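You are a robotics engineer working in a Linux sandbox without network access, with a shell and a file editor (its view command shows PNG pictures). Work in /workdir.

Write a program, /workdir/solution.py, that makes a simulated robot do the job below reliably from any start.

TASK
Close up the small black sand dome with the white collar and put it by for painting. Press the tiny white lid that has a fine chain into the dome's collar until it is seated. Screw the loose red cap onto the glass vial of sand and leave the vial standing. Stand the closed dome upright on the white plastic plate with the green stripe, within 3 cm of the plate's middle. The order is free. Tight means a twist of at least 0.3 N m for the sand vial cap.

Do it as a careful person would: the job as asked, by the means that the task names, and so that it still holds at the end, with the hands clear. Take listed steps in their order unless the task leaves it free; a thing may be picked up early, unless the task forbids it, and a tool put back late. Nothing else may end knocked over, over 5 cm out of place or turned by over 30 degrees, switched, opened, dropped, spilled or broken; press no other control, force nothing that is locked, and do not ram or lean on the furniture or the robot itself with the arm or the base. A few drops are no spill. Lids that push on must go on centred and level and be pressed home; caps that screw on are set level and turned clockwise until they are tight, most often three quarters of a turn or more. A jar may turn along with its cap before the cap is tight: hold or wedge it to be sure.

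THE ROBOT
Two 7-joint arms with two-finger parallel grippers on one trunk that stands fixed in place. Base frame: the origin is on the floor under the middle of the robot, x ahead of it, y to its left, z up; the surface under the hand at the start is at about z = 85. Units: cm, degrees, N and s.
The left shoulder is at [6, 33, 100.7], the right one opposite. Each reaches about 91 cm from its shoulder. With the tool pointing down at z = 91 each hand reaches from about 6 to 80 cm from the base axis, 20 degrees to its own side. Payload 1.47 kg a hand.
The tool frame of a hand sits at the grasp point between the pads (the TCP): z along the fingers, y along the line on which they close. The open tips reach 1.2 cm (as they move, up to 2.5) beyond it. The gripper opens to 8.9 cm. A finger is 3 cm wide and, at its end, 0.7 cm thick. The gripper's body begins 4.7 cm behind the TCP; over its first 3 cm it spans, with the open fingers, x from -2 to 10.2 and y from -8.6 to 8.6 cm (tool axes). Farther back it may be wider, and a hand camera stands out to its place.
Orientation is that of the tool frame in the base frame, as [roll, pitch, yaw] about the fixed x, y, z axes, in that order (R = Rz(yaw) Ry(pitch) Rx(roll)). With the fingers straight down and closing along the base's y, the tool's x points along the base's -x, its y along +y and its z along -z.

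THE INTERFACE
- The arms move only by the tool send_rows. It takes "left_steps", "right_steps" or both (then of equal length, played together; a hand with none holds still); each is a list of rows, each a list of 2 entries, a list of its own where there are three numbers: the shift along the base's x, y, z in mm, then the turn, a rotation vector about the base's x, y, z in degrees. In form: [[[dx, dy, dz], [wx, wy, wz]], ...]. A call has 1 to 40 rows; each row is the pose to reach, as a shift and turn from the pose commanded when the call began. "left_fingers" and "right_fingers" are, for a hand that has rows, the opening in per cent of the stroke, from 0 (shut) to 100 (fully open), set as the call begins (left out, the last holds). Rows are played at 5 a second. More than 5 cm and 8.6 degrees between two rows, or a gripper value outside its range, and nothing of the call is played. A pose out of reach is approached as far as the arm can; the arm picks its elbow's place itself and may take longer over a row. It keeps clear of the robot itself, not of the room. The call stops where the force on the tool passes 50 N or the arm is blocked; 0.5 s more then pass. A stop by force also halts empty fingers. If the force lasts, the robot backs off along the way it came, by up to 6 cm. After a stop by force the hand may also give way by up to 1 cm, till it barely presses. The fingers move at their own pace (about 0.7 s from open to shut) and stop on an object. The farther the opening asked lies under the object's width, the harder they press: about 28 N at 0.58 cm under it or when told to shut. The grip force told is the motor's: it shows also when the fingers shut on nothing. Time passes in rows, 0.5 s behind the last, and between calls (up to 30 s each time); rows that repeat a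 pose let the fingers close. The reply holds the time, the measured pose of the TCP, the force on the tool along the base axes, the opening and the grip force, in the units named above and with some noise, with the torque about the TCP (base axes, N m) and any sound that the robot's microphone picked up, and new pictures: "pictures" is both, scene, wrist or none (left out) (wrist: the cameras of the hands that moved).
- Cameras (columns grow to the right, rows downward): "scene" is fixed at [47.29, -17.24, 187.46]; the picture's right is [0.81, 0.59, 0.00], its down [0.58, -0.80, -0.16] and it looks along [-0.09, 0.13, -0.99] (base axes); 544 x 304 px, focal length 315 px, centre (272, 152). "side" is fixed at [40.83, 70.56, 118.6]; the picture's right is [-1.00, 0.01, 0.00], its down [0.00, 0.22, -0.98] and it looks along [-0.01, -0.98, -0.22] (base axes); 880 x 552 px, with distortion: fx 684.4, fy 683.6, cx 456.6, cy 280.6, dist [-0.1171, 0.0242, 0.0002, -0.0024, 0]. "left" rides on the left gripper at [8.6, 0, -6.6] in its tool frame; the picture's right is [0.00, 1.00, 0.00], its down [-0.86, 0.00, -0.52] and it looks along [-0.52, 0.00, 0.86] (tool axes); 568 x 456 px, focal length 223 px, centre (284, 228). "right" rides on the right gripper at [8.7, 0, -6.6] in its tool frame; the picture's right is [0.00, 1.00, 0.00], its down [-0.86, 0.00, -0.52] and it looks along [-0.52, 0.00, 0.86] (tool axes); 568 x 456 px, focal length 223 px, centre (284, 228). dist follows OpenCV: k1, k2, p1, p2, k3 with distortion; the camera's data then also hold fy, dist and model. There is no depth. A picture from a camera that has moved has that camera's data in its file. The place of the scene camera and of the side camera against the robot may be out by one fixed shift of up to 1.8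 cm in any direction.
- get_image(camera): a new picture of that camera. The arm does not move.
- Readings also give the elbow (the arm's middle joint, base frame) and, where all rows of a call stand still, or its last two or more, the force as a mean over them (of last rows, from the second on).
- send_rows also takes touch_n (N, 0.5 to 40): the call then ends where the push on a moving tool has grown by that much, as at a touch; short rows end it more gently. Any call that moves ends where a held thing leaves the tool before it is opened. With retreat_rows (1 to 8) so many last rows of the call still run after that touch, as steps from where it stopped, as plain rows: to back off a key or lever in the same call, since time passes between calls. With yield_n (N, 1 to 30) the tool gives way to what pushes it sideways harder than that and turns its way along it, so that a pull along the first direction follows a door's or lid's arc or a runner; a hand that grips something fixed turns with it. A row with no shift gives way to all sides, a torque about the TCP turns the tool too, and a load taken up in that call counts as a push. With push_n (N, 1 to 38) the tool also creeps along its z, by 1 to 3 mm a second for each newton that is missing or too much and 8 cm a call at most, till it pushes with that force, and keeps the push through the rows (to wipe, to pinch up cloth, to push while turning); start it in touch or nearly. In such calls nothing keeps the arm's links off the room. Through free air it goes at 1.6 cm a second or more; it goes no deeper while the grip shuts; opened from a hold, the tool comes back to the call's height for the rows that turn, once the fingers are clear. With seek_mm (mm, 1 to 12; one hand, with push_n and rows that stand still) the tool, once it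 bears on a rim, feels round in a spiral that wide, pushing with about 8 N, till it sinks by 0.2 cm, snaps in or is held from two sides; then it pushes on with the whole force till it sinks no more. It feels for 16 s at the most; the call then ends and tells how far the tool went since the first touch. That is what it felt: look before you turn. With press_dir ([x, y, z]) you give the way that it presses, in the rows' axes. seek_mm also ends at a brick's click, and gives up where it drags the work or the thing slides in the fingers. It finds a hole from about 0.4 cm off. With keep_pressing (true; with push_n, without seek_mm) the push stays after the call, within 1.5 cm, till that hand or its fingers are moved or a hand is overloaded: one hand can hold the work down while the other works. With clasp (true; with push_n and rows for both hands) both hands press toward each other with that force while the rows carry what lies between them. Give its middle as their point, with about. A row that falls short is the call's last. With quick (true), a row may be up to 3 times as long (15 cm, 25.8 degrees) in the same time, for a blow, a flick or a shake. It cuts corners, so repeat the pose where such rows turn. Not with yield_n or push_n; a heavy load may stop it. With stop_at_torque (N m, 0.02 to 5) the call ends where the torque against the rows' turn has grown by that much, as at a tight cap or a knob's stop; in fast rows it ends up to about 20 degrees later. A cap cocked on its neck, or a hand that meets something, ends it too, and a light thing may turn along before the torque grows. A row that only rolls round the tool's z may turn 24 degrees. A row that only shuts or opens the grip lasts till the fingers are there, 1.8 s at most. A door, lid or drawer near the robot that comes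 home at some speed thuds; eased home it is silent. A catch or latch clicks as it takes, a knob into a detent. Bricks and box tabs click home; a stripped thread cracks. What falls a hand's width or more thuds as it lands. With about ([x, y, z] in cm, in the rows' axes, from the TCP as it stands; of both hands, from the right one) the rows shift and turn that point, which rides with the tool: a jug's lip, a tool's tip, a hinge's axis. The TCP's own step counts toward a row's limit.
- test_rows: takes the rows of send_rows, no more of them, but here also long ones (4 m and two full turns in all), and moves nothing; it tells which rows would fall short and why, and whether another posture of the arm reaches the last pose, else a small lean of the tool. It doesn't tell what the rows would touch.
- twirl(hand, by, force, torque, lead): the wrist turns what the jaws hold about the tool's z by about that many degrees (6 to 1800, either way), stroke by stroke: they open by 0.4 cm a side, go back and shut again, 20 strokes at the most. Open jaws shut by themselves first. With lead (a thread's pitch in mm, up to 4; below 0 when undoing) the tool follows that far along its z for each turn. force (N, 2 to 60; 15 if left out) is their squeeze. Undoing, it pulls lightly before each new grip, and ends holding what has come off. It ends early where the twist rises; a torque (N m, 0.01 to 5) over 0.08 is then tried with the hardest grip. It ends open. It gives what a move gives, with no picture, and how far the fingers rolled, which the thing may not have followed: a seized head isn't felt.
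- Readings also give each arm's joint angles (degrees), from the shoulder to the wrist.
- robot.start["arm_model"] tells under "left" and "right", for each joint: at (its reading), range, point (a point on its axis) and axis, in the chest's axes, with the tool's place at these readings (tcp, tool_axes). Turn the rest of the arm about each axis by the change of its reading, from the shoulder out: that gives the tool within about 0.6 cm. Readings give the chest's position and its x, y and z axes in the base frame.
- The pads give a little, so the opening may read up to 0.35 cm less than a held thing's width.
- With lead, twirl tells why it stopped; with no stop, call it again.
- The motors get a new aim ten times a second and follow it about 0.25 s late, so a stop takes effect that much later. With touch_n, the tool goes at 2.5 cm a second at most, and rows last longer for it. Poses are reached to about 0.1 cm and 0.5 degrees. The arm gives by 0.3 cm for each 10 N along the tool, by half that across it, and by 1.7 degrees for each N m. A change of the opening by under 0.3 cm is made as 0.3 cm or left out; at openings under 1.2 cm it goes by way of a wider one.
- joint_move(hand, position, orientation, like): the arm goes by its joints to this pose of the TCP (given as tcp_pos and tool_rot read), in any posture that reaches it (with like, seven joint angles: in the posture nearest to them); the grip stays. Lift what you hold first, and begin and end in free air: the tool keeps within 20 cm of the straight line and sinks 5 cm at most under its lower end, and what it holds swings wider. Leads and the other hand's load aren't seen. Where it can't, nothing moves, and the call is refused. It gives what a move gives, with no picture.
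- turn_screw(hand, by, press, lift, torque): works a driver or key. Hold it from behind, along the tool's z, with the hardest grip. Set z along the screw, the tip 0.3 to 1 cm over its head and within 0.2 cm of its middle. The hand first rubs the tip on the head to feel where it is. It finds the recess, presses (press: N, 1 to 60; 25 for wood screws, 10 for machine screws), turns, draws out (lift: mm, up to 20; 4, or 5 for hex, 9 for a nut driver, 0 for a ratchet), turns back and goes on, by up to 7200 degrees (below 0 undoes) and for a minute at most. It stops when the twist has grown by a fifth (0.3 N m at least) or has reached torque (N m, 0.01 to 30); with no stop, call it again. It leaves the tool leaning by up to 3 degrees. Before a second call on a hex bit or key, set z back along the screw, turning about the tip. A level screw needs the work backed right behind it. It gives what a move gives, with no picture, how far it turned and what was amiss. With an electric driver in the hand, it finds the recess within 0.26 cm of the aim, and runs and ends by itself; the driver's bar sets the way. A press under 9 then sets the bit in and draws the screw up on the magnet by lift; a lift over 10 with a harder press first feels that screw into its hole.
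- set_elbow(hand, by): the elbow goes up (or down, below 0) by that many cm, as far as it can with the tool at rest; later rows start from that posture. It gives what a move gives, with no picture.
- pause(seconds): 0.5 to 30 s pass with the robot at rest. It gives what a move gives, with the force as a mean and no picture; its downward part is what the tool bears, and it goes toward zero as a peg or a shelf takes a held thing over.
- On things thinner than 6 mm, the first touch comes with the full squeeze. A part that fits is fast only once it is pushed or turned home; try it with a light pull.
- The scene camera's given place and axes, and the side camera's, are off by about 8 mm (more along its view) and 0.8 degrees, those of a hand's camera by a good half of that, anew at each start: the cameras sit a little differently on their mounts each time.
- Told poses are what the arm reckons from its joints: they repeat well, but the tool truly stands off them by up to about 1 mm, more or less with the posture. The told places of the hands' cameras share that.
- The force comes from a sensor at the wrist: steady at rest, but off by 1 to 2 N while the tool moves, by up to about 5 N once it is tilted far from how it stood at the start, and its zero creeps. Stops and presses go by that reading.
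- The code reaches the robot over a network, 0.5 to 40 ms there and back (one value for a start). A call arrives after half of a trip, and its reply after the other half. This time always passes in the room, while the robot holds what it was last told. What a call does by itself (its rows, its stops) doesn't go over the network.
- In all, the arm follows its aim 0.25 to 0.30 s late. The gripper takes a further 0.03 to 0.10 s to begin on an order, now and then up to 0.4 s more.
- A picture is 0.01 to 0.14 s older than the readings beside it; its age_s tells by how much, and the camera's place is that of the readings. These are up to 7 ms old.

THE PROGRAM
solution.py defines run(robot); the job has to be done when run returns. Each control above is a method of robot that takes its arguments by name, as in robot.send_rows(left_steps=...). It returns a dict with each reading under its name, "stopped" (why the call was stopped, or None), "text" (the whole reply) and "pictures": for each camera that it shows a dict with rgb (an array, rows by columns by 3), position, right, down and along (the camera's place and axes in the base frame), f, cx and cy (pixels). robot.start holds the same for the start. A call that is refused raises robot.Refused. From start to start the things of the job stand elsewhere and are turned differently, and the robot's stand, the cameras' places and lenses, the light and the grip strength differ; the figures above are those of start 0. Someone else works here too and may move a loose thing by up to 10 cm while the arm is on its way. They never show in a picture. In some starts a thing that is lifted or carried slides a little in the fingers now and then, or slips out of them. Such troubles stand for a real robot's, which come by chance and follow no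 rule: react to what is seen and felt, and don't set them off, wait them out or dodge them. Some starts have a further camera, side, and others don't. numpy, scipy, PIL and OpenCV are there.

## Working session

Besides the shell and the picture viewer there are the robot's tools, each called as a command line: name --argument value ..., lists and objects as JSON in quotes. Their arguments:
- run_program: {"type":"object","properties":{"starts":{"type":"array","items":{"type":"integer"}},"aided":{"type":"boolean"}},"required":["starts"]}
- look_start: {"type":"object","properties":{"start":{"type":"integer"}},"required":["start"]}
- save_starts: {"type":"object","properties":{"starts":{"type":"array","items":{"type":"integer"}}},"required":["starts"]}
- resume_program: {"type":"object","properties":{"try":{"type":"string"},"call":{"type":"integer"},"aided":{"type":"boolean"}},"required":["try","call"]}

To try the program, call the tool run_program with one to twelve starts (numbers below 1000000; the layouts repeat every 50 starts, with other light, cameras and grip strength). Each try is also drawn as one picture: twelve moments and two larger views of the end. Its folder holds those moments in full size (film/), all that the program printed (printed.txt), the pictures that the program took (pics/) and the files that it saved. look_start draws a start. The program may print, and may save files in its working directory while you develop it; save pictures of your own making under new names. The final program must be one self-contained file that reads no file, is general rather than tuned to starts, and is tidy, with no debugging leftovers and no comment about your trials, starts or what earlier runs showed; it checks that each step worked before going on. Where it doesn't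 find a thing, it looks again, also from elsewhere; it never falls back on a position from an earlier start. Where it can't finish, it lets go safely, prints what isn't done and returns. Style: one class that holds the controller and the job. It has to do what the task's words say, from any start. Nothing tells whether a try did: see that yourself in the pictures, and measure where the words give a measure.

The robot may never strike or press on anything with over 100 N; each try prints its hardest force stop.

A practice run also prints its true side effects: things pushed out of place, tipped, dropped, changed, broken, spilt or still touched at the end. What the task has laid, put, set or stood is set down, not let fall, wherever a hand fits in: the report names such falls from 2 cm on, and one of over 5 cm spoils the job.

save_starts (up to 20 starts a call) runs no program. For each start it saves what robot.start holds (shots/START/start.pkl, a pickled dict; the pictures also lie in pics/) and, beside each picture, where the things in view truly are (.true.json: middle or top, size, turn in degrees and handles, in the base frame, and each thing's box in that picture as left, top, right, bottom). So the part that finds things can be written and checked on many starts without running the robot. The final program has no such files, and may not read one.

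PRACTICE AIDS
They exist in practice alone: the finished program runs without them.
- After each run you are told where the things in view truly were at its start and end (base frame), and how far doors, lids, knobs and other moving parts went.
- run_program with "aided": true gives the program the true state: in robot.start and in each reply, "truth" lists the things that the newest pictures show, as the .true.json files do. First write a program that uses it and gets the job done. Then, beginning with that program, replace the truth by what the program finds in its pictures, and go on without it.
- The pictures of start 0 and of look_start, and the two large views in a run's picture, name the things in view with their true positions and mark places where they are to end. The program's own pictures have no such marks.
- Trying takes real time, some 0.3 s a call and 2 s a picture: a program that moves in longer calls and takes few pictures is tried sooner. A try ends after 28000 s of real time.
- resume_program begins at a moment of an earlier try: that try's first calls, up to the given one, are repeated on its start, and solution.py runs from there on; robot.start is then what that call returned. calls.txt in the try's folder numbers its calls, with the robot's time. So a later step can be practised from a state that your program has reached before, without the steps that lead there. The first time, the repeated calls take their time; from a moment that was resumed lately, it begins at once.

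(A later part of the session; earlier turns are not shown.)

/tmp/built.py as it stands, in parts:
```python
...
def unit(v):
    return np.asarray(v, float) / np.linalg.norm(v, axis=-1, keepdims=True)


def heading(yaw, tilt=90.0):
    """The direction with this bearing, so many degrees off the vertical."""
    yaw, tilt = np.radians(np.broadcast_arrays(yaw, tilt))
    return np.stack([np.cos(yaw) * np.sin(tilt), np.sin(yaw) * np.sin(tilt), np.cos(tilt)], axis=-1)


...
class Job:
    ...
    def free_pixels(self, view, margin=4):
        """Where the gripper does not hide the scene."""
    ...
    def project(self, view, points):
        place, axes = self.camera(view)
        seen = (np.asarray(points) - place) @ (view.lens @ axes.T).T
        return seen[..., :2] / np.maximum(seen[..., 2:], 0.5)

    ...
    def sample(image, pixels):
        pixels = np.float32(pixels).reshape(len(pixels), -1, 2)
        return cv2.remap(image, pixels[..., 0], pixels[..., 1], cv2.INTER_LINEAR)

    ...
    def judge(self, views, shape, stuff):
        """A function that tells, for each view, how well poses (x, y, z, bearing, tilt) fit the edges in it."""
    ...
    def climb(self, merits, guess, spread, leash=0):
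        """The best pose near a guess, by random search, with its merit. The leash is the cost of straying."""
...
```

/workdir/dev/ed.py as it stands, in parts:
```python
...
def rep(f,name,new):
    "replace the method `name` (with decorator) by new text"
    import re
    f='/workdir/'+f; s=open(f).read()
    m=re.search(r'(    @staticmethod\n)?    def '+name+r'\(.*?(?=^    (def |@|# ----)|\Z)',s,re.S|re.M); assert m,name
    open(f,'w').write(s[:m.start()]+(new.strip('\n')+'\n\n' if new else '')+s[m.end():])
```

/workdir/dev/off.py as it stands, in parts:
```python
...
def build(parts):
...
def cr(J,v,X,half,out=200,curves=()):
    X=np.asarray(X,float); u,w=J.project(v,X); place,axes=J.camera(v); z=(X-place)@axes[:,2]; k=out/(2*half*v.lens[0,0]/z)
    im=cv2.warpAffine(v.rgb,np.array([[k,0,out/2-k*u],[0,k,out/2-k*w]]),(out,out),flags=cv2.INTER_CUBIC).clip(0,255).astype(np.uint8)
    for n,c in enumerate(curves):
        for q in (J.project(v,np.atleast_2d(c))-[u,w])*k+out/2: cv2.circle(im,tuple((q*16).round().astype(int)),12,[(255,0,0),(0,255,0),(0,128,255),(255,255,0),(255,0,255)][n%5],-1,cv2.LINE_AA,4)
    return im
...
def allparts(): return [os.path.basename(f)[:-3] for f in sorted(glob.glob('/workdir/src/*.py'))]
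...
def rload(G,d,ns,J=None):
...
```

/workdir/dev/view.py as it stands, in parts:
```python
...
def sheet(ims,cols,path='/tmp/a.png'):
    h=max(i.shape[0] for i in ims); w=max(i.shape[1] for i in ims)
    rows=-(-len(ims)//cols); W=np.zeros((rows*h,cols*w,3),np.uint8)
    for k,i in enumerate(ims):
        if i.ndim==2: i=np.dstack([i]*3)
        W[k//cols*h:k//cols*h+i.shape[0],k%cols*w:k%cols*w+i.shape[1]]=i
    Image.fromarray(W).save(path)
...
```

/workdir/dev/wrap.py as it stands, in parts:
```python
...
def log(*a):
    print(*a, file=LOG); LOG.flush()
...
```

```bash
cd /workdir; cat src/7_lid.py; cat dev/wrap.py dev/mk.sh dev/off.py dev/ed.py; cat /tmp/x.py
```

```text
    # ---- the lid ----

    def lid_grasps(self, lid, spots, mismatch):
        """Grasps across the lid's flange that have it at these spots of the tool, and its axis near the fingers'."""
        for yaw, spot in itertools.product(range(20, 290, 3), spots):
            ahead, aside, up = heading(lid[3] - yaw, lid[4])
            slope, skew = np.degrees([np.arctan2(ahead, up), np.arcsin(aside)])
            for lean in {np.clip(-slope, -62, 40), *(range(-40, 21, 20) if mismatch > 30 else ())}:
                if abs(skew) < 19 and abs(slope + lean) < mismatch:
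                    angles = np.array([yaw, lean, 0.0])
                    yield lid[:3] - attitude(angles) @ spot, angles, 0.04 * skew ** 2 + abs(slope + lean) / 20

    def grip_lid(self, lid, place, angles):
        """Come down on the lid and close the fingers on it. Returns its flange and its axis in the tool frame."""
        self.misses.append((place, angles))
        if self.move("left", place + 0.4 * UP, angles, step=0.4, touch_n=3):
            raise self.Setback("something is in the way of the lid")
        if self.move("left", place - 0.3 * UP, step=0.1, touch_n=2):
            self.shift("left", 0.03 * UP)
        self.fingers("left", 1.2)
        if not self.holds("left", 1.4):
            raise self.Setback("the fingers missed the lid")
        self.misses.pop()
        place, axes = self.pose("left")
        return (lid[:3] - place) @ axes * [1, 0, 1], heading(lid[3], lid[4]) @ axes

    def take_lid(self):
        """Lift the lid with the fingers along its axis. Returns its flange and its axis in the tool frame."""
        lid = self.locate("left", "lid")
        self.map_room("lid", floor=lid[2] - 0.7 - self.table)
        place, angles, cost = self.choose("left", 2.0, self.lid_grasps(lid, [(-1.05, 0, tip_reach(2.0) - 0.6)], 22))
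        self.travel("left", place + 4 * UP, angles, 2.0)
        flange, axis = self.grip_lid(lid, place, angles)
        self.load["left"] = flange - np.outer(range(4), axis)
        self.shift("left", 4.5 * UP, step=0.5)
        return flange, axis

    @staticmethod
    def upright(axis):
        """The angles of the left tool that stand this axis of its frame upright."""
        return np.array([LID_YAW, -np.degrees(np.arcsin(axis[0])), np.degrees(np.arctan2(axis[1], -axis[2]))])

    def post_watcher(self, collar):
        """Bring the right camera to look at the collar from the side."""
        options = []
        for bearing, slope in itertools.product(range(-110, -49, 10), (60, 52, 44)):
            angles = np.array([bearing - 90, 0, 5 - slope])
            place = collar + UP + 13 * heading(bearing, slope) - attitude(angles) @ [8.6, 0, -6.6]
            options.append((place, angles, (60 - slope) / 4 + abs(bearing + 60) / 30))
        self.travel("right", *self.choose("right", 0, options)[:2], 0)

    def watch(self, collar=None):
        """A picture from each hand. Given the collar's place, both cameras are first brought to agree on it."""
        views = [self.look(hand) for hand in SIDE]
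        for view in views:
            view.free = self.free_pixels(view, 1)
            if collar is not None:
                found, merit = self.climb(self.judge([view], COLLAR, "white"), np.append(collar, [0, 0]),
                                          np.array([0.15, 0.15, 0.15, 0, 0]), [0.2, 0.2, 0.2, 0, 0])
                if merit < 0.3:
                    raise self.Setback("the dome is not where it was")
                self.drift[view.hand] = collar - found[:3]
            view.told = view.told[0] + self.drift[view.hand], view.told[1]
        return views

    def find_held_lid(self, views, flange, axis):
        """Correct the flange's place and the lid's axis in the tool frame by what the views show."""
        place, axes = self.pose("left")
        x, y, z = axes @ axis
        guess = np.append(place + axes @ flange, np.degrees([np.arctan2(y, x), np.arccos(z)]))
        lid, merit = self.climb(self.judge(views, LID, None), guess, np.array([0.15, 0.15, 0.15, 120, 8]), [0.1, 0.1, 0.1, 0, 0])
        return (lid[:3] - place) @ axes, heading(lid[3], lid[4]) @ axes

    def find_bar(self, views, guess):
        """The middle of the bar at the chain's end, and the way to its lower end."""
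        images = []
        for view in views:
            plain = np.log(cv2.medianBlur(np.uint8(view.rgb), 9) + np.float32(12))
            thin = cv2.GaussianBlur(np.linalg.norm(view.log - plain, axis=2), (0, 0), 0.7)
            images.append(np.where(view.free, thin / (thin + 0.25), np.float32(0.25)))
        marks = np.append(np.linspace(-0.85, 0.85, 12), [-1.35, -1.2, 1.2, 1.35])

        def merits(poses):
            points = poses[:, None, :3] + heading(poses[:, 3], poses[:, 4])[:, None] * marks[:, None]
            seen = np.array([self.sample(image, self.project(view, points)) for view, image in zip(views, images)])
            halves = seen[..., :12].reshape(len(views), -1, 2, 6).mean(3)
            return (halves.min(2) + halves.mean(2)) / 2 - 0.4 * seen[..., 12:].mean(2)

        found = [self.climb(merits, np.append(guess, [bearing, 115]), np.array([0.12, 0.12, 0.12, 30, 30]), [0.3, 0.3, 0.3, 0, 0])
                 for bearing in range(0, 360, 60)]
        bar, merit = max(found, key=lambda fitted: fitted[1])
        along = heading(bar[3], bar[4])
        return bar[:3], along * -np.sign(along[2]), merit



# ======== dev wrapper ========
import sys, pickle, time, traceback, functools, os
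np.set_printoptions(precision=2, suppress=True, linewidth=220)
LOG = open('log.txt', 'w')
def log(*a):
    print(*a, file=LOG); LOG.flush()
def brief(v):
    if isinstance(v, SimpleNamespace): return f'<v{getattr(v,"n","")}>'
    if isinstance(v, np.ndarray): return str(v.round(2)).replace('\n','') if v.size < 13 else f'<{v.shape}>'
    if isinstance(v, (list, tuple)): return '(' + ','.join(brief(x) for x in v[:4]) + (')' if len(v) < 5 else '..)') if len(v) < 15 else f'<{len(v)}>'
    if isinstance(v, (float, np.floating)): return f'{v:.2f}'
    return getattr(v, '__name__', str(v))[:60]
class Spy:
    KEEP = ('sand dome', 'sand vial', 'sand vial cap', 'chained dome lid', 'lid chain toggle', 'styrene plate')
    def __init__(s, robot):
        s.r = robot; s.start = robot.start; s.Refused = robot.Refused; s.calls = 0; s.q = [0]; s.t = 0; s.T = {}; s.note(robot.start)
    def note(s, r):
        s.now = {t['name']: t for t in r.get('truth') or [] if t['name'] in s.KEEP and 'centre' in t}; s.T.update(s.now)
    def __getattr__(s, n):
        def call(**k):
            r = getattr(s.r, n)(**k); s.calls += 1
            if r.get('truth'): s.note(r)
            if n in ('set_elbow', 'joint_move'): log('      ', n, np.round(s.q).astype(int), np.round(r[k['hand'] + '_joint angles']).astype(int), r[k['hand'] + '_elbow'], r['clock'] - s.t)
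            if 'clock' in r and n == 'send_rows': s.t = r['clock']; s.q = r[('left' if 'left_steps' in k else 'right') + '_joint angles']
            if r.get('heard'): log('      HEARD', r['heard'])
            if r.get('stopped') and 'as was asked' not in r['stopped']: log('      STOP', s.calls, r['stopped'][:150])
            return r
        return call
def truth(J, *names):
    return ' '.join(f"[{n.split()[-1]} {t['centre']}" + ''.join(f' {k}={t[k]}' for k in ('tilt', 'axis') if k in t) + ']' for n, t in J.robot.now.items() if not names or n.split()[-1] in names)
DEPTH = [0]
def traced(name):
    f = getattr(Job, name)
    @functools.wraps(f)
    def g(self, *a, **k):
        t = time.process_time(); quiet = name in QUIET
        if not quiet: log('  ' * DEPTH[0] + f'>{name}{brief(a)} #{self.robot.calls} t={self.state["clock"]:.0f}')
        DEPTH[0] += 1
        try: r = f(self, *a, **k)
        except Exception as e:
            log('  ' * DEPTH[0] + f'!{name} {e!r} #{self.robot.calls}'); raise
        finally: DEPTH[0] -= 1
        if quiet or r is not None: log('  ' * DEPTH[0] + f'<{name}{brief(a) if quiet else ""} = {brief(r)} ({time.process_time() - t:.1f}s)')
        return r
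    setattr(Job, name, g)
QUIET = 'spot fit choose calibrate'.split()
SKIP = 'Setback line follow upright carry spare_reach route lid_grasps pose gap aim_here move shift fingers holds reaches inward straighten park look take_in free_pixels camera project plane flatten grain match_table sweep fuse cell map_room skin leeway clearance travel likeness section band oblong sample outline judge climb candidates scan'.split()
for _n, _f in list(vars(Job).items()):
    if not _n.startswith('_') and _n not in SKIP and type(_f).__name__ == 'function': traced(_n)
_look = Job.look
def look(self, hand):
    p = self.robot.get_image(camera=hand)['pictures'][hand]; v = self.take_in(hand, p); v.n = self.robot.calls
    pickle.dump((p, self.robot.now, {k: x for k, x in self.state.items() if k not in ('pictures', 'truth')}, hand, dict(self.mount), self.table), open(f'v{v.n}.pkl', 'wb'))
    log('  ' * DEPTH[0] + f'look {hand[0]} v{v.n}', brief(np.concatenate(self.aim[hand]).round(1)), truth(self, *SHOW))
    return v
Job.look = look
_move = Job.follow
def move(self, hand, *a, **k):
    try: r = _move(self, hand, *a, **k); return r
    finally:
        S = self.state
        if VERBOSE or sys.exc_info()[0] or k.keys() & {'touch_n', 'stop_at_torque'} or np.linalg.norm(S[hand + '_contact_force']) > 6:
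            log('  ' * DEPTH[0] + f'mv {hand[0]} #{self.robot.calls}', S[hand + '_tcp_pos'], brief(self.aim[hand][1].round()), 'F', S[hand + '_contact_force'], 'Tz', S[hand + '_ft_torque'][2], 'g', S[hand + '_finger_gap'], S[hand + '_finger_force'], 'stop' if S['stopped'] else '', np.round(S[hand + '_joint angles']).astype(int) if VERBOSE or sys.exc_info()[0] else '', brief(a[0][-1].round(1)) if sys.exc_info()[0] else '', S['text'][:200] if sys.exc_info()[0] else '')
Job.follow = move
VERBOSE = False; SHOW = ()
def run(robot):
    J = Job(Spy(robot))
    try: main(J)
    except Exception: log(traceback.format_exc()); print(traceback.format_exc().splitlines()[-1][:150])
    state = {k: v for k, v in vars(J).items() if k in ('mount', 'table', 'relief', 'places', 'aim', 'load')}
    pickle.dump(state, open('state.pkl', 'wb'))
def main(J): J.run()
#!/bin/bash
# mk.sh [experiment file]  -> solution.py with dev wrapper ; mk.sh final -> clean
cd /workdir
if [ "$1" = final ]; then cat src/*.py > solution.py; else cat src/*.py dev/wrap.py $1 > solution.py; fi
python -m py_compile solution.py && python -m pyflakes solution.py 2>/dev/null | head; wc -l solution.py
"offline harness: a Job without a robot"
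import sys,glob,pickle,time; sys.path.insert(0,'/workdir/dev')
from view import sheet,load
def build(parts):
    src=''
    for p in parts:
        src+=open(f'/workdir/src/{p}.py').read()
        if p=='0_head' and '1_arms' not in parts: src+='''class Job:
    def __init__(self,robot):
        self.robot=robot; self.state=robot.start; self.views={h:[] for h in SIDE}; self.matches={h:[] for h in SIDE}; self.mount={h:np.zeros(6) for h in SIDE}; self.table=85.; self.random=np.random.default_rng(0)
    def pose(self,hand): return np.array(self.state[hand+'_tcp_pos'],float),Rotation.from_euler('xyz',self.state[hand+'_tool_rot'],degrees=True).as_matrix()
    def gap(self,hand): return self.state[hand+'_finger_gap']
'''
    open('/tmp/built.py','w').write(src); g={}; exec(compile(src,'/tmp/built.py','exec'),g); return g
class R: pass
def job(G,d):
    r=R(); r.start=pickle.load(open(d+'/start.pkl','rb')); r.Refused=Exception; J=G['Job'](r); J.dir=d; J.V={}
    return J
def feed(J,names):
    out=[]
    for n in names:
        p,t,L=load(J.dir,n); h='right' if n[0] in 'rcv' else 'left'; J.state=L; J.V[n]=J.take_in(h,p); out.append(J.V[n])
    return out
STARTS=[0,1,3,5,12,14,17,26]
import numpy as np,cv2
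def prep(G,s,d='027'):
    J=job(G,f'/workdir/runs/{d}_start{s}'); J.mount,J.table=pickle.load(open(J.dir+'/mount.pkl','rb')); J.T=pickle.load(open(J.dir+'/T.pkl','rb'))
    J.relief=np.zeros(J.cell(G['AREA'][1]),np.float32); J.known=J.relief>0
    return J
def show(J):
    im=cv2.applyColorMap((np.sqrt(np.clip(J.relief/16,0,1))*255).astype(np.uint8),cv2.COLORMAP_TURBO)[...,::-1].copy(); im[~J.known]=128
    return im[::-1,::-1].copy()
def cr(J,v,X,half,out=200,curves=()):
    X=np.asarray(X,float); u,w=J.project(v,X); place,axes=J.camera(v); z=(X-place)@axes[:,2]; k=out/(2*half*v.lens[0,0]/z)
    im=cv2.warpAffine(v.rgb,np.array([[k,0,out/2-k*u],[0,k,out/2-k*w]]),(out,out),flags=cv2.INTER_CUBIC).clip(0,255).astype(np.uint8)
    for n,c in enumerate(curves):
        for q in (J.project(v,np.atleast_2d(c))-[u,w])*k+out/2: cv2.circle(im,tuple((q*16).round().astype(int)),12,[(255,0,0),(0,255,0),(0,128,255),(255,255,0),(255,0,255)][n%5],-1,cv2.LINE_AA,4)
    return im
def rims(J,G,shape,pose):
    from view import circ
    a=G['heading'](pose[3],pose[4]); return [np.vstack([circ(pose[:3]+a*h,a,r,24) for h,r in shape])]
np.set_printoptions(precision=2,suppress=True,linewidth=200)
import os
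def allparts(): return [os.path.basename(f)[:-3] for f in sorted(glob.glob('/workdir/src/*.py'))]
class RR:
    Refused=Exception
def rload(G,d,ns,J=None):
    V=[]
    for n in ns:
        p,T,S,h,mount,table=pickle.load(open(f'/workdir/runs/{d}/v{n}.pkl','rb'))
        if J is None:
            r=RR(); r.start=S; J=G['Job'](r)
            st=f'/workdir/runs/{d}/state.pkl'
            if os.path.exists(st):
                st=pickle.load(open(st,'rb')); J.mount,J.table,J.relief,J.places=st['mount'],st['table'],st['relief'],st['places']
            else: J.mount,J.table=mount,table
        J.state=S; v=J.take_in(h,p); v.T=T; v.n=n; v.S=S; V.append(v)
    return J,V
def vnums(d): return sorted(int(os.path.basename(f)[1:-4]) for f in glob.glob(f'/workdir/runs/{d}/v*.pkl'))
def after(d,key,n,k=0):
    "numbers of the n looks after the k-th log line holding key"
    L=open(f'/workdir/runs/{d}/log.txt').read().split('\n'); i=[j for j,l in enumerate(L) if key in l][k]
    return [int(l.split()[2][1:]) for l in L[i:] if l.strip().startswith('look ')][:n]
def sub(f,a,b):
    f='/workdir/'+f; s=open(f).read(); assert s.count(a)==1,(f,s.count(a),a); open(f,'w').write(s.replace(a,b))
def rep(f,name,new):
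    "replace the method `name` (with decorator) by new text"
    import re
    f='/workdir/'+f; s=open(f).read()
    m=re.search(r'(    @staticmethod\n)?    def '+name+r'\(.*?(?=^    (def |@|# ----)|\Z)',s,re.S|re.M); assert m,name
    open(f,'w').write(s[:m.start()]+(new.strip('\n')+'\n\n' if new else '')+s[m.end():])
SHOW=('toggle',)
def main(J):
    J.take_stock()
    collar=J.locate('left','dome')[:3]
    flange,axis=J.take_lid()
    J.post_watcher(collar)
    a=J.upright(axis)
    def P(off,z): return np.r_[collar+UP*(3.2+z)+off-attitude(a)@flange,a]
    J.travel('left',P(0,2.2)[:3],a,step=2)
    J.watch(collar)
    S={'fast':[(2,1.2,.4),(2,-1.3,.25),(2,-1.3,9),(2,-1.3,9),(1.6,1.0,.9),(-.45,1.1,.7),(-.45,1.1,9),(-.4,.3,.3),(-.1,-.3,.2)],
       'slow':[(2,1.2,.4),(2,-1.3,.25),(2,-1.3,9),(2,-1.3,9),(1.6,1.0,.6),(-.5,1.1,.45),(-.5,1.1,9),(-.5,1.1,9),(-.45,.3,.2),(-.1,-.3,.12)],
       'drag':[(-1,1,.3),(-1,-.3,.15),(.4,-.3,.06),(0,-.3,.1)],
       'taut':[(-.9,1,.3),(-.9,.1,.15),(.6,.1,.06),(0,-.3,.08)],
       'fold':[(-.55,1,.3),(-.55,0,.15),(-1.5,-.8,.15),(-1.5,-.8,9),(-1.5,-.8,9),(-.5,.5,.3),(-.5,.5,9),(-.1,-.3,.12)]}
    for name in list(S)*3:
        J.move('left',P(0,1.8)[:3],step=.3,hold=30)
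        c,d,m=J.find_bar(J.watch(),collar+1.8*UP); e=c-collar-1.8*UP
        u=unit(d*[1,1,0]); way=[np.concatenate(J.aim['left'])]
        for r,z,st in S[name]: way+=list(J.line(way[-1],P(u*r-e,z),st))
        way=np.array(way[1:])
        if len(way)>40: J.follow('left',way[:-38],hold=0); way=way[-38:]
        J.follow('left',way,hold=0); V=J.watch()
        t=np.array(J.robot.T['lid chain toggle']['centre'])-collar
        log('RES',name,d,t,round(t@u,2),'IN' if t[2]<0.05 and np.hypot(*t[:2])<.55 else '--')
```

```bash
cd /workdir; ls runs | tail; grep -E "RES|find_bar|look" runs/033_start5/log.txt | tail -100 | head -60; cat dev/view.py
```

```text
031_start0
031_start14
031_start3
031_start5
032_start0
032_start14
032_start5
033_start0
033_start14
033_start5
  look r v58 [  48.6  -11.7   93.1 -180.     0.   -55. ] [toggle [57.1, -5.9, 89.1] axis=[-0.86, -0.43, -0.29]]
RES fast [ 0.9   0.35 -0.27] [-0.06 -0.04 -0.29] -0.07 IN
  look l v60 [ 57.5  -4.4  95.9 280.   12.7 -18.3] [toggle [56.9, -6.1, 91.4] axis=[-0.84, -0.39, -0.37]]
  look r v61 [  48.6  -11.7   93.1 -180.     0.   -55. ] [toggle [56.9, -6.1, 91.4] axis=[-0.84, -0.39, -0.37]]
>find_bar((<v60>,<v61>),[57.16 -5.86 91.19]) #61 t=169
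<find_bar = ([56.99 -5.79 91.29],[ 0.32  0.73 -0.61],0.38) (0.1s)
  look l v64 [ 57.6  -4.5  93.7 280.   12.7 -18.3] [toggle [57.0, -6.5, 89.6] axis=[-0.74, -0.67, 0.03]]
  look r v65 [  48.6  -11.7   93.1 -180.     0.   -55. ] [toggle [57.0, -6.5, 89.6] axis=[-0.74, -0.67, 0.03]]
RES slow [ 0.32  0.73 -0.61] [-0.16 -0.64  0.21] -0.65 --
  look l v67 [ 57.5  -4.4  95.9 280.   12.7 -18.3] [toggle [57.0, -6.3, 91.4] axis=[-0.85, -0.43, -0.31]]
  look r v68 [  48.6  -11.7   93.1 -180.     0.   -55. ] [toggle [57.0, -6.3, 91.4] axis=[-0.85, -0.43, -0.31]]
>find_bar((<v67>,<v68>),[57.16 -5.86 91.19]) #68 t=186
<find_bar = ([56.99 -5.82 91.31],[ 0.3   0.75 -0.58],0.38) (0.1s)
  look l v71 [ 57.7  -4.4  93.7 280.   12.7 -18.3] [toggle [57.2, -7.0, 89.4] axis=[-0.85, -0.46, -0.26]]
  look r v72 [  48.6  -11.7   93.1 -180.     0.   -55. ] [toggle [57.2, -7.0, 89.4] axis=[-0.85, -0.46, -0.26]]
RES drag [ 0.3   0.75 -0.58] [ 0.04 -1.14  0.01] -1.04 --
  look l v74 [ 57.5  -4.4  95.9 280.   12.7 -18.3] [toggle [57.0, -6.2, 91.4] axis=[-0.86, -0.44, -0.27]]
  look r v75 [  48.6  -11.7   93.1 -180.     0.   -55. ] [toggle [57.0, -6.2, 91.4] axis=[-0.86, -0.44, -0.27]]
>find_bar((<v74>,<v75>),[57.16 -5.86 91.19]) #75 t=204
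<find_bar = ([56.99 -6.2  91.42],[ 0.85  0.51 -0.15],0.37) (0.1s)
  look l v78 [ 57.7  -4.   93.6 280.   12.7 -18.3] [toggle [57.2, -5.8, 89.6] axis=[-0.9, -0.43, -0.02]]
  look r v79 [  48.6  -11.7   93.1 -180.     0.   -55. ] [toggle [57.2, -5.8, 89.6] axis=[-0.9, -0.43, -0.02]]
RES taut [ 0.85  0.51 -0.15] [0.04 0.06 0.21] 0.06 --
  look l v81 [ 57.5  -4.4  95.9 280.   12.7 -18.3] [toggle [57.0, -6.3, 91.3] axis=[-0.87, -0.45, -0.21]]
  look r v82 [  48.6  -11.7   93.1 -180.     0.   -55. ] [toggle [57.0, -6.3, 91.3] axis=[-0.87, -0.45, -0.21]]
>find_bar((<v81>,<v82>),[57.16 -5.86 91.19]) #82 t=223
<find_bar = ([57.   -6.22 91.41],[ 0.79  0.61 -0.04],0.40) (0.1s)
  look l v84 [ 57.6  -4.1  93.6 280.   12.7 -18.3] [toggle [56.8, -6.1, 89.6] axis=[0.04, 0.37, 0.93]]
  look r v85 [  48.6  -11.7   93.1 -180.     0.   -55. ] [toggle [56.8, -6.1, 89.6] axis=[0.04, 0.37, 0.93]]
RES fold [ 0.79  0.61 -0.04] [-0.36 -0.24  0.21] -0.43 --
  look l v87 [ 57.5  -4.4  95.9 280.   12.7 -18.3] [toggle [57.0, -6.2, 91.3] axis=[0.74, -0.48, 0.47]]
  look r v88 [  48.6  -11.7   93.1 -180.     0.   -55. ] [toggle [57.0, -6.2, 91.3] axis=[0.74, -0.48, 0.47]]
>find_bar((<v87>,<v88>),[57.16 -5.86 91.19]) #88 t=239
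<find_bar = ([56.98 -5.78 91.3 ],[ 0.21  0.88 -0.42],0.37) (0.1s)
  look l v90 [ 57.7  -4.6  93.7 280.   12.7 -18.3] [toggle [57.1, -7.1, 89.3] axis=[0.16, -0.17, 0.97]]
  look r v91 [  48.6  -11.7   93.1 -180.     0.   -55. ] [toggle [57.1, -7.1, 89.3] axis=[0.16, -0.18, 0.97]]
RES fast [ 0.21  0.88 -0.42] [-0.06 -1.24 -0.09] -1.22 --
  look l v93 [ 57.5  -4.4  95.9 280.   12.7 -18.3] [toggle [56.9, -6.2, 91.3] axis=[0.79, -0.45, 0.42]]
  look r v94 [  48.6  -11.7   93.1 -180.     0.   -55. ] [toggle [56.9, -6.2, 91.3] axis=[0.79, -0.45, 0.42]]
>find_bar((<v93>,<v94>),[57.16 -5.86 91.19]) #94 t=255
<find_bar = ([56.95 -5.87 91.26],[ 0.18  0.81 -0.56],0.38) (0.1s)
  look l v97 [ 57.7  -4.5  93.8 280.   12.7 -18.3] [toggle [57.2, -7.0, 89.4] axis=[0.77, -0.63, -0.11]]
  look r v98 [  48.6  -11.7   93.1 -180.     0.   -55. ] [toggle [57.2, -7.0, 89.4] axis=[0.77, -0.63, -0.12]]
RES slow [ 0.18  0.81 -0.56] [ 0.04 -1.14  0.01] -1.1 --
  look l v100 [ 57.5  -4.4  95.9 280.   12.7 -18.3] [toggle [57.0, -6.3, 91.2] axis=[0.8, -0.43, 0.42]]
  look r v101 [  48.6  -11.7   93.1 -180.     0.   -55. ] [toggle [57.0, -6.3, 91.2] axis=[0.8, -0.43, 0.42]]
>find_bar((<v100>,<v101>),[57.16 -5.86 91.19]) #101 t=272
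<find_bar = ([56.97 -5.81 91.28],[ 0.19  0.64 -0.74],0.36) (0.1s)
  look l v104 [ 57.7  -4.4  93.7 280.   12.7 -18.3] [toggle [57.2, -7.2, 89.3] axis=[0.17, -0.26, 0.95]]
  look r v105 [  48.6  -11.7   93.1 -180.     0.   -55. ] [toggle [57.2, -7.2, 89.3] axis=[0.17, -0.26, 0.95]]
RES drag [ 0.19  0.64 -0.74] [ 0.04 -1.34 -0.09] -1.27 --
  look l v107 [ 57.5  -4.4  95.9 280.   12.7 -18.3] [toggle [57.0, -6.3, 91.2] axis=[0.8, -0.44, 0.42]]
  look r v108 [  48.6  -11.7   93.1 -180.     0.   -55. ] [toggle [57.0, -6.3, 91.2] axis=[0.8, -0.44, 0.42]]
>find_bar((<v107>,<v108>),[57.16 -5.86 91.19]) #108 t=290
<find_bar = ([57.01 -5.82 91.06],[ 0.13  0.97 -0.2 ],0.40) (0.1s)
  look l v111 [ 57.7  -4.4  93.9 280.   12.7 -18.3] [toggle [57.4, -6.1, 89.6] axis=[0.69, -0.41, -0.59]]
  look r v112 [  48.6  -11.7   93.1 -180.     0.   -55. ] [toggle [57.4, -6.1, 89.6] axis=[0.69, -0.41, -0.6]]
RES taut [ 0.13  0.97 -0.2 ] [ 0.24 -0.24  0.21] -0.21 --
  look l v114 [ 57.5  -4.4  95.9 280.   12.7 -18.3] [toggle [57.1, -6.3, 91.2] axis=[0.8, -0.44, 0.41]]
  look r v115 [  48.6  -11.7   93.1 -180.     0.   -55. ] [toggle [57.1, -6.3, 91.2] axis=[0.8, -0.44, 0.41]]
import sys,pickle,numpy as np,cv2
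from PIL import Image
def proj(p,X):
    d=np.asarray(X,float)-p['position']; z=d@p['along']
    return np.stack([p['cx']+p['f']*(d@p['right'])/z,p['cy']+p['f']*(d@p['down'])/z],-1)
def crop(p,X,half=40,out=480):
    u,v=proj(p,X); k=out/(2*half)
    M=np.array([[k,0,out/2-k*u],[0,k,out/2-k*v]])
    return cv2.warpAffine(p['rgb'],M,(out,out),flags=cv2.INTER_CUBIC)
def sheet(ims,cols,path='/tmp/a.png'):
    h=max(i.shape[0] for i in ims); w=max(i.shape[1] for i in ims)
    rows=-(-len(ims)//cols); W=np.zeros((rows*h,cols*w,3),np.uint8)
    for k,i in enumerate(ims):
        if i.ndim==2: i=np.dstack([i]*3)
        W[k//cols*h:k//cols*h+i.shape[0],k%cols*w:k%cols*w+i.shape[1]]=i
    Image.fromarray(W).save(path)
def load(d,n): return pickle.load(open(f'{d}/{n}.pkl','rb'))
def circ(c,a,r,n=48):
    a=np.asarray(a,float);a=a/np.linalg.norm(a);e=np.cross(a,[1,0.1,0.2]);e/=np.linalg.norm(e);f=np.cross(a,e)
    t=np.linspace(0,2*np.pi,n)[:,None]; return np.asarray(c)+r*(np.cos(t)*e+np.sin(t)*f)
def over(p,X,curves,halfcm=2.,out=480,cols=None,gamma=1):
    z=(np.asarray(X)-p['position'])@p['along']; half=halfcm*p['f']/z
    u,v=proj(p,X); k=out/(2*half)
    M=np.array([[k,0,out/2-k*(u-.5)],[0,k,out/2-k*(v-.5)]])
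    im=cv2.warpAffine(p['rgb'],M,(out,out),flags=cv2.INTER_CUBIC)
    if gamma!=1: im=(255*(im/255.)**gamma).astype(np.uint8)
    for n,c in enumerate(curves):
        q=(proj(p,np.atleast_2d(c))-[u,v])*k+out/2
        col=[(255,0,0),(0,255,0),(0,128,255),(255,255,0),(255,0,255),(0,255,255)][n%6]
        if len(q)==1: cv2.circle(im,tuple(q[0].round().astype(int)),2,col,-1)
        else:
            for w in q: cv2.circle(im,tuple((w*16).round().astype(int)),14,col,-1,cv2.LINE_AA,4)
    return im
def ortho(p,x0,x1,y0,y1,z,k=20,grid=5):
    X,Y=np.meshgrid(np.arange(x1,x0,-1/k),np.arange(y1,y0,-1/k),indexing='ij')
    uv=(proj(p,np.stack([X,Y,np.full_like(X,z)],-1))-.5).astype(np.float32)
    im=cv2.remap(p['rgb'],uv[...,0],uv[...,1],cv2.INTER_CUBIC)
    if grid:
        for a in np.arange(np.ceil(x0/grid)*grid,x1,grid):
            for b in np.arange(np.ceil(y0/grid)*grid,y1,grid):
                q=(int((y1-b)*k),int((x1-a)*k)); cv2.circle(im,q,2,(255,0,0),-1)
                if a%10==0 and b%10==0: cv2.putText(im,f'{a:.0f},{b:.0f}',q,0,.4,(0,0,255),1)
    return im
from scipy.spatial.transform import Rotation as Rot
def tipz(gap): return 1.2+np.sqrt(5.5**2-((gap-1.8)/2)**2)-4.2
def pose(L,h='left'): return np.array(L[h+'_tcp_pos']),Rot.from_euler('xyz',L[h+'_tool_rot'],degrees=True).as_matrix()
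def pads(L,h='left'):
    T,R=pose(L,h);g=L[h+'_finger_gap'];t=tipz(g)-.15
    return [np.array([[u,s*(g/2),t] for u in np.linspace(-1.5,1.5,16)]+[[u,s*g/2,t-w] for u in(-1.5,1.5) for w in np.linspace(0,3,16)])@R.T+T for s in(-1,1)]
```

```bash
cd /workdir/dev; cat > t.py <<'E'
from off import *
G=build(allparts())
ims=[]
for n in (60,67,74,86+1,93,107):
    J,V=rload(G,'033_start5',[n,n+1])
    c=np.array([57.16,-5.86,91.19])
    for v in V:
        t=np.array(v.T['lid chain toggle']['centre'])
        ims.append(cr(J,v,c,3,300,[t[None]]))
sheet(ims,4)
E
python t.py; grep -n "locate\|inspect\|look r" ../runs/033_start5/log.txt | head -20; grep -n "dome" ../runs/033_start5/log.txt | head
```

```text
11:    look r v15 [ 46. -24. 109. -10.   0.   0.] 
13:    look r v18 [ 62. -26. 109. -70. -25.   0.] 
14:    look r v20 [ 60. -10. 109. -30.  10.   0.] [toggle [71.9, 15.4, 85.6] axis=[0.19, 0.98, 0.06]]
15:    look r v22 [  52.  -16.  109. -150.  -10.    0.] 
16:    look r v24 [  44.   -2.  109. -100.  -25.    0.] 
22:>locate(left,dome) #24 t=60
23:  >inspect(left,dome,[57.  -5.8]) #25 t=78
30:  <inspect = [57.16 -5.86 89.39  0.    0.  ] (0.4s)
31:<locate = [57.16 -5.86 89.39  0.    0.  ] (0.6s)
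33:  >locate(left,lid) #31 t=90
35:    >inspect(left,lid,[73.4 16.2]) #31 t=90
43:    <inspect = [73.48 16.39 86.09 88.68 76.  ] (8.7s)
44:  <locate = [73.48 16.39 86.09 88.68 76.  ] (9.0s)
56:  look r v52 [  48.6  -11.7   93.1 -180.     0.   -55. ] [toggle [57.1, -6.0, 91.8] axis=[-0.81, -0.37, -0.46]]
60:  look r v55 [  48.6  -11.7   93.1 -180.     0.   -55. ] [toggle [56.9, -6.1, 91.4] axis=[-0.85, -0.41, -0.32]]
66:  look r v58 [  48.6  -11.7   93.1 -180.     0.   -55. ] [toggle [57.1, -5.9, 89.1] axis=[-0.86, -0.43, -0.29]]
71:  look r v61 [  48.6  -11.7   93.1 -180.     0.   -55. ] [toggle [56.9, -6.1, 91.4] axis=[-0.84, -0.39, -0.37]]
77:  look r v65 [  48.6  -11.7   93.1 -180.     0.   -55. ] [toggle [57.0, -6.5, 89.6] axis=[-0.74, -0.67, 0.03]]
82:  look r v68 [  48.6  -11.7   93.1 -180.     0.   -55. ] [toggle [57.0, -6.3, 91.4] axis=[-0.85, -0.43, -0.31]]
88:  look r v72 [  48.6  -11.7   93.1 -180.     0.   -55. ] [toggle [57.2, -7.0, 89.4] axis=[-0.85, -0.46, -0.26]]
18:  <spot((<v3>,<v5>,<v7>,<v9>..),dome) = ((0.84,[57.  -5.8]),(0.38,[ 27.4 -26.2]),(0.37,[27.6 26.8]),(0.25,[78.6 12.4])..) (0.1s)
22:>locate(left,dome) #24 t=60
23:  >inspect(left,dome,[57.  -5.8]) #25 t=78
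28:    <spot((<v27>,<v29>,<v31>),dome) = ((0.81,[57. -6.]),(0.32,[34.2 12.4]),(0.30,[71.6 11.8])) (0.1s)
29:    <fit((<v27>,<v29>,<v31>),dome,[57. -6.]) = ([57.16 -5.86 89.39  0.    0.  ],0.76) (0.1s)
```

View /tmp/a.png

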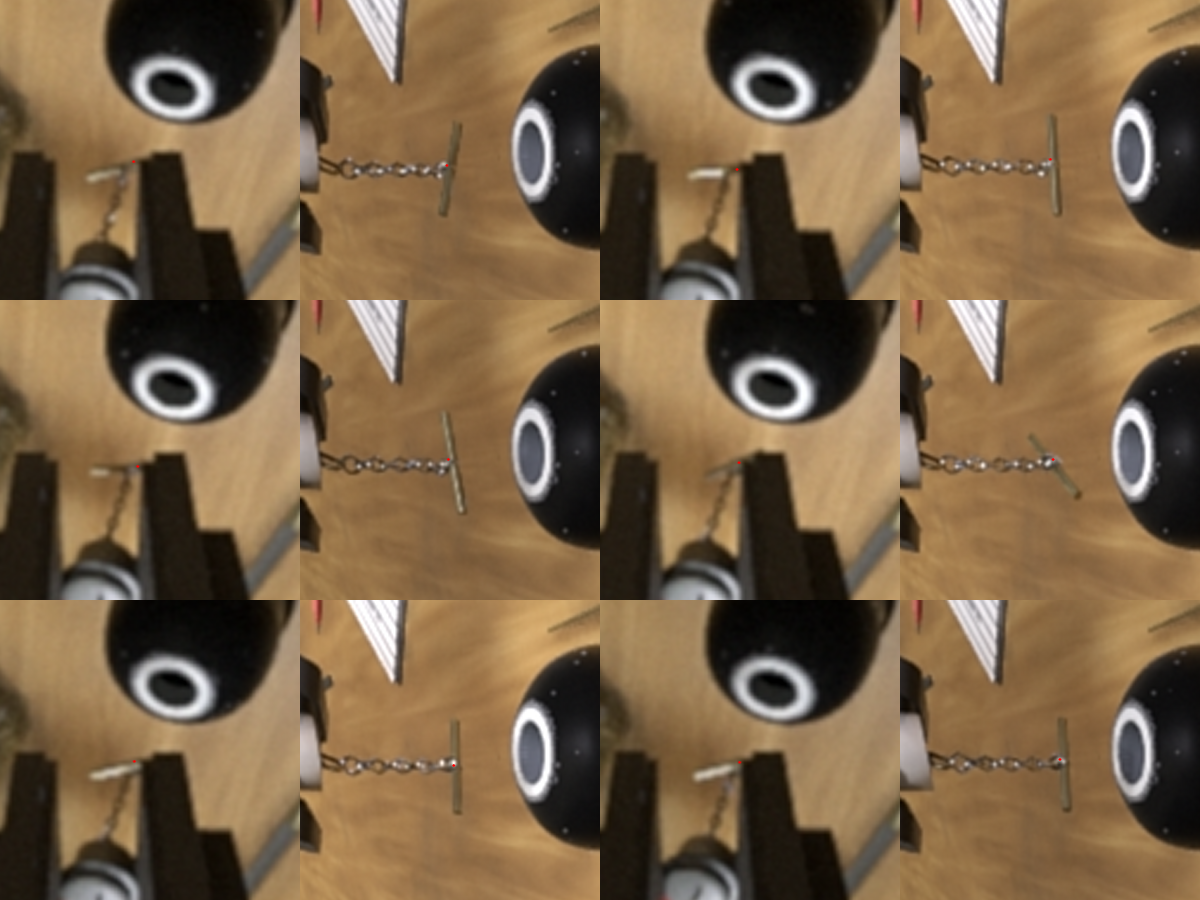

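```bash
cd /workdir/dev; cat > t2.py <<'E'
from ed import *
rep('src/7_lid.py','find_bar','''
    def bar_judge(self, views):
        """A function that tells, for each view, how well thin lines in it fit poses of the bar at the chain's end."""
        images = [cv2.GaussianBlur(np.dstack([view.log, np.float32(view.free)]), (0, 0), 0.5) for view in views]
        marks = (np.array([-1.3, -0.78, -0.35, 0.35, 0.78, 1.3])[:, None] + np.linspace(-0.18, 0.18, 5)).ravel()

        def merits(poses):
            points, found = poses[:, None, :3] + heading(poses[:, 3], poses[:, 4])[:, None] * marks[:, None], []
            for view, image in zip(views, images):
                pixels = self.project(view, points)
                span = pixels[:, -1:] - pixels[:, :1] + 1e-6
                on, *beside = (self.sample(image, pixels + unit(span)[..., ::-1] * [far, -far]).reshape(-1, 6, 5, 4).mean(2)
                               for far in (0, 3, -3))
                ridge = np.linalg.norm(on[..., :3] - np.array(beside)[..., :3], axis=3).min(0)
                seen = (ridge / (ridge + 0.12) - 0.3) * on[..., 3]
                found.append(seen @ [-0.5, 1, 1, 1, 1, -0.5] * np.linalg.norm(span[:, 0], axis=1) / 200)
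            return np.array(found)

        return merits

    def find_bar(self, views, guess):
        """The middle of the hanging bar, and the way to its lower end."""
        merits = self.bar_judge(views)
        found = [self.climb(merits, np.append(guess, [bearing, 105]), np.array([0.12, 0.12, 0.12, 15, 20]), [0.3, 0.3, 0.3, 0, 0])
                 for bearing in range(0, 360, 30)]
        bar, merit = max(found, key=lambda fitted: fitted[1])
        along = heading(bar[3], bar[4])
        return bar[:3], along * -np.sign(along[2]), merit
''')
E
python t2.py; cat > t.py <<'E'
from off import *
import re
G=build(allparts())
for s in (5,0,14):
  d=f'033_start{s}'; L=open(f'/workdir/runs/{d}/log.txt').read()
  ims=[]
  for m in re.finditer(r'>find_bar\(\(<v(\d+)>,<v(\d+)>\),\[(.*?)\]\).*\n<find_bar = \(\[(.*?)\],\[(.*?)\]',L):
    J,V=rload(G,d,[int(m[1]),int(m[2])]); g=np.array(m[3].split(),float)
    if not ims:
        collar=g-[0,0,1.8]; drift=[]
        for v in V:
            v.free=J.free_pixels(v,1)
            f,mm=J.climb(J.judge([v],G['COLLAR'],'white'),np.append(collar,[0,0]),np.array([.15,.15,.15,0,0]),[.2,.2,.2,0,0]); drift.append(collar-f[:3])
        print(drift)
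    for v,dr in zip(V,drift): v.free=J.free_pixels(v,1); v.told=v.told[0]+dr,v.told[1]
    c,a,mer=J.find_bar(V,g); t=np.array(V[1].T['lid chain toggle']['centre'])
    print(s,m[1],c-t,a,'old',m[5],round(mer,2))
    for v in V: ims.append(cr(J,v,g,1.8,150,[np.array([c,c+a,c-a])]))
  sheet(ims,10,f'/tmp/a{s}.png')
import PIL.Image as I
sheet([np.array(I.open(f'/tmp/a{s}.png')) for s in (5,0,14)],1)
E
python t.py
```

```text
[array([-0.02,  0.  ,  0.08]), array([ 0.01, -0.07,  0.12])]
5 54 [ 0.1  -0.13  0.04] [ 0.93  0.27 -0.24] old  0.9   0.35 -0.27 0.4
5 60 [-0.04  0.36 -0.16] [ 0.95 -0.1  -0.28] old  0.32  0.73 -0.61 0.35
5 67 [-0.01  0.41 -0.22] [ 1.    0.06 -0.05] old  0.3   0.75 -0.58 0.4
5 74 [ 0.03  0.38 -0.13] [-1.   -0.04 -0.06] old  0.85  0.51 -0.15 0.4
5 81 [-0.01  0.38 -0.04] [-0.96 -0.13 -0.25] old  0.79  0.61 -0.04 0.47
5 87 [-0.04  0.8  -0.23] [-0.68  0.24 -0.69] old  0.21  0.88 -0.42 0.25
5 93 [ 0.05  0.3  -0.12] [ 1.   -0.07 -0.05] old  0.18  0.81 -0.56 0.33
5 100 [ 0.01 -0.06 -0.01] [ 0.84  0.46 -0.29] old  0.19  0.64 -0.74 0.31
5 107 [-0.02 -0.07 -0.01] [ 0.8   0.54 -0.25] old  0.13  0.97 -0.2  0.3
5 114 [-0.03  0.29 -0.17] [-0.98  0.21 -0.06] old  0.13  0.97 -0.22 0.31
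5 120 [-0.    0.37 -0.15] [ 1.   -0.08 -0.02] old  0.23  0.64 -0.73 0.29
5 126 [-0.16  0.4  -0.21] [ 0.94  0.28 -0.2 ] old  0.23  0.94 -0.25 0.28
5 133 [ 0.23  0.53 -0.06] [ 0.55  0.62 -0.56] old -0.1  -0.89 -0.44 0.28
5 140 [ 0.1   0.14 -0.07] [ 0.8  -0.12 -0.59] old  0.79 -0.11 -0.6  0.44
5 147 [ 0.06  0.29 -0.1 ] [ 0.85  0.11 -0.51] old  0.87  0.07 -0.49 0.44
[array([0.01, 0.02, 0.04]), array([ 0.02, -0.06,  0.15])]
0 54 [0.04 0.2  0.07] [ 0.95  0.22 -0.21] old  0.94  0.27 -0.22 0.6
0 60 [-0.07  0.08  0.17] [ 0.84  0.37 -0.39] old  0.84  0.37 -0.41 0.58
0 67 [-0.06  0.11  0.14] [ 0.85  0.33 -0.4 ] old  0.83  0.31 -0.47 0.5
0 74 [ 0.13 -0.01  0.19] [ 0.7   0.66 -0.27] old -0.84  0.43 -0.33 0.35
0 81 [-0.12 -0.09  0.16] [ 0.42  0.78 -0.47] old -0.8   0.48 -0.37 0.32
0 87 [-0.11  0.38  0.11] [-0.91 -0.4  -0.11] old -0.8  -0.53 -0.27 0.43
0 93 [0.07 0.21 0.01] [-0.85 -0.45 -0.29] old -0.82 -0.51 -0.25 0.41
0 99 [0.09 0.18 0.22] [-0.85 -0.42 -0.33] old -0.7  -0.7  -0.16 0.46
0 106 [-0.12  0.31  0.09] [-0.89 -0.45 -0.12] old -0.8  -0.53 -0.27 0.41
0 113 [-0.01  0.34  0.14] [-0.98 -0.19 -0.09] old -0.79 -0.55 -0.29 0.42
0 119 [-0.1   0.19  0.04] [-0.81 -0.58 -0.11] old -0.84 -0.54 -0.1  0.49
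0 125 [-0.07  0.29  0.02] [-0.71 -0.66 -0.25] old -0.72 -0.66 -0.23 0.5
0 131 [-0.05  0.33  0.16] [-0.91 -0.41 -0.12] old -0.83 -0.5  -0.27 0.44
0 138 [-0.26  0.23  0.05] [-0.86 -0.49 -0.16] old -0.81 -0.54 -0.23 0.44
0 145 [0.05 0.25 0.1 ] [-0.93 -0.34 -0.12] old -0.8  -0.53 -0.3  0.43
[array([0.02, 0.16, 0.16]), array([ 0.01, -0.17,  0.08])]
14 59 [-0.04  0.03 -0.08] [ 0.92  0.31 -0.24] old  0.92  0.32 -0.24 0.56
14 65 [ 0.05  0.05 -0.03] [ 0.82  0.39 -0.41] old  0.83  0.41 -0.38 0.52
14 72 [ 0.04  0.06 -0.03] [ 0.81  0.43 -0.39] old  0.81  0.45 -0.38 0.54
14 79 [ 0.   -0.1  -0.02] [-0.84  0.43 -0.32] old -0.82  0.46 -0.33 0.53
14 86 [-0.04  0.02 -0.01] [-0.82  0.45 -0.36] old -0.79  0.5  -0.36 0.56
14 92 [0.04 0.16 0.28] [ 0.22  0.09 -0.97] old  0.33  0.9  -0.27 0.31
14 98 [-0.07 -0.04 -0.04] [-0.85  0.45 -0.27] old -0.77  0.56 -0.3  0.54
14 105 [ 0.05 -0.01  0.01] [-0.77  0.5  -0.4 ] old -0.76  0.51 -0.4  0.5
14 112 [-0.1  -0.06 -0.04] [ 0.87 -0.41 -0.26] old  0.77 -0.62 -0.17 0.49
14 119 [-0.07 -0.04 -0.09] [ 0.81 -0.44 -0.38] old  0.77 -0.5  -0.4  0.52
14 125 [-0.08 -0.02 -0.06] [ 0.81 -0.47 -0.36] old  0.8  -0.47 -0.37 0.5
14 131 [-0.06 -0.03 -0.09] [ 0.81 -0.46 -0.36] old  0.77 -0.5  -0.39 0.53
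14 138 [-0.06 -0.12 -0.1 ] [ 0.81 -0.45 -0.38] old  0.79 -0.47 -0.39 0.52
14 145 [-0.1  -0.06 -0.04] [ 0.82 -0.44 -0.36] old  0.77 -0.51 -0.38 0.53
14 152 [-0.12 -0.07 -0.02] [ 0.8  -0.46 -0.39] old  0.79 -0.47 -0.39 0.53
```

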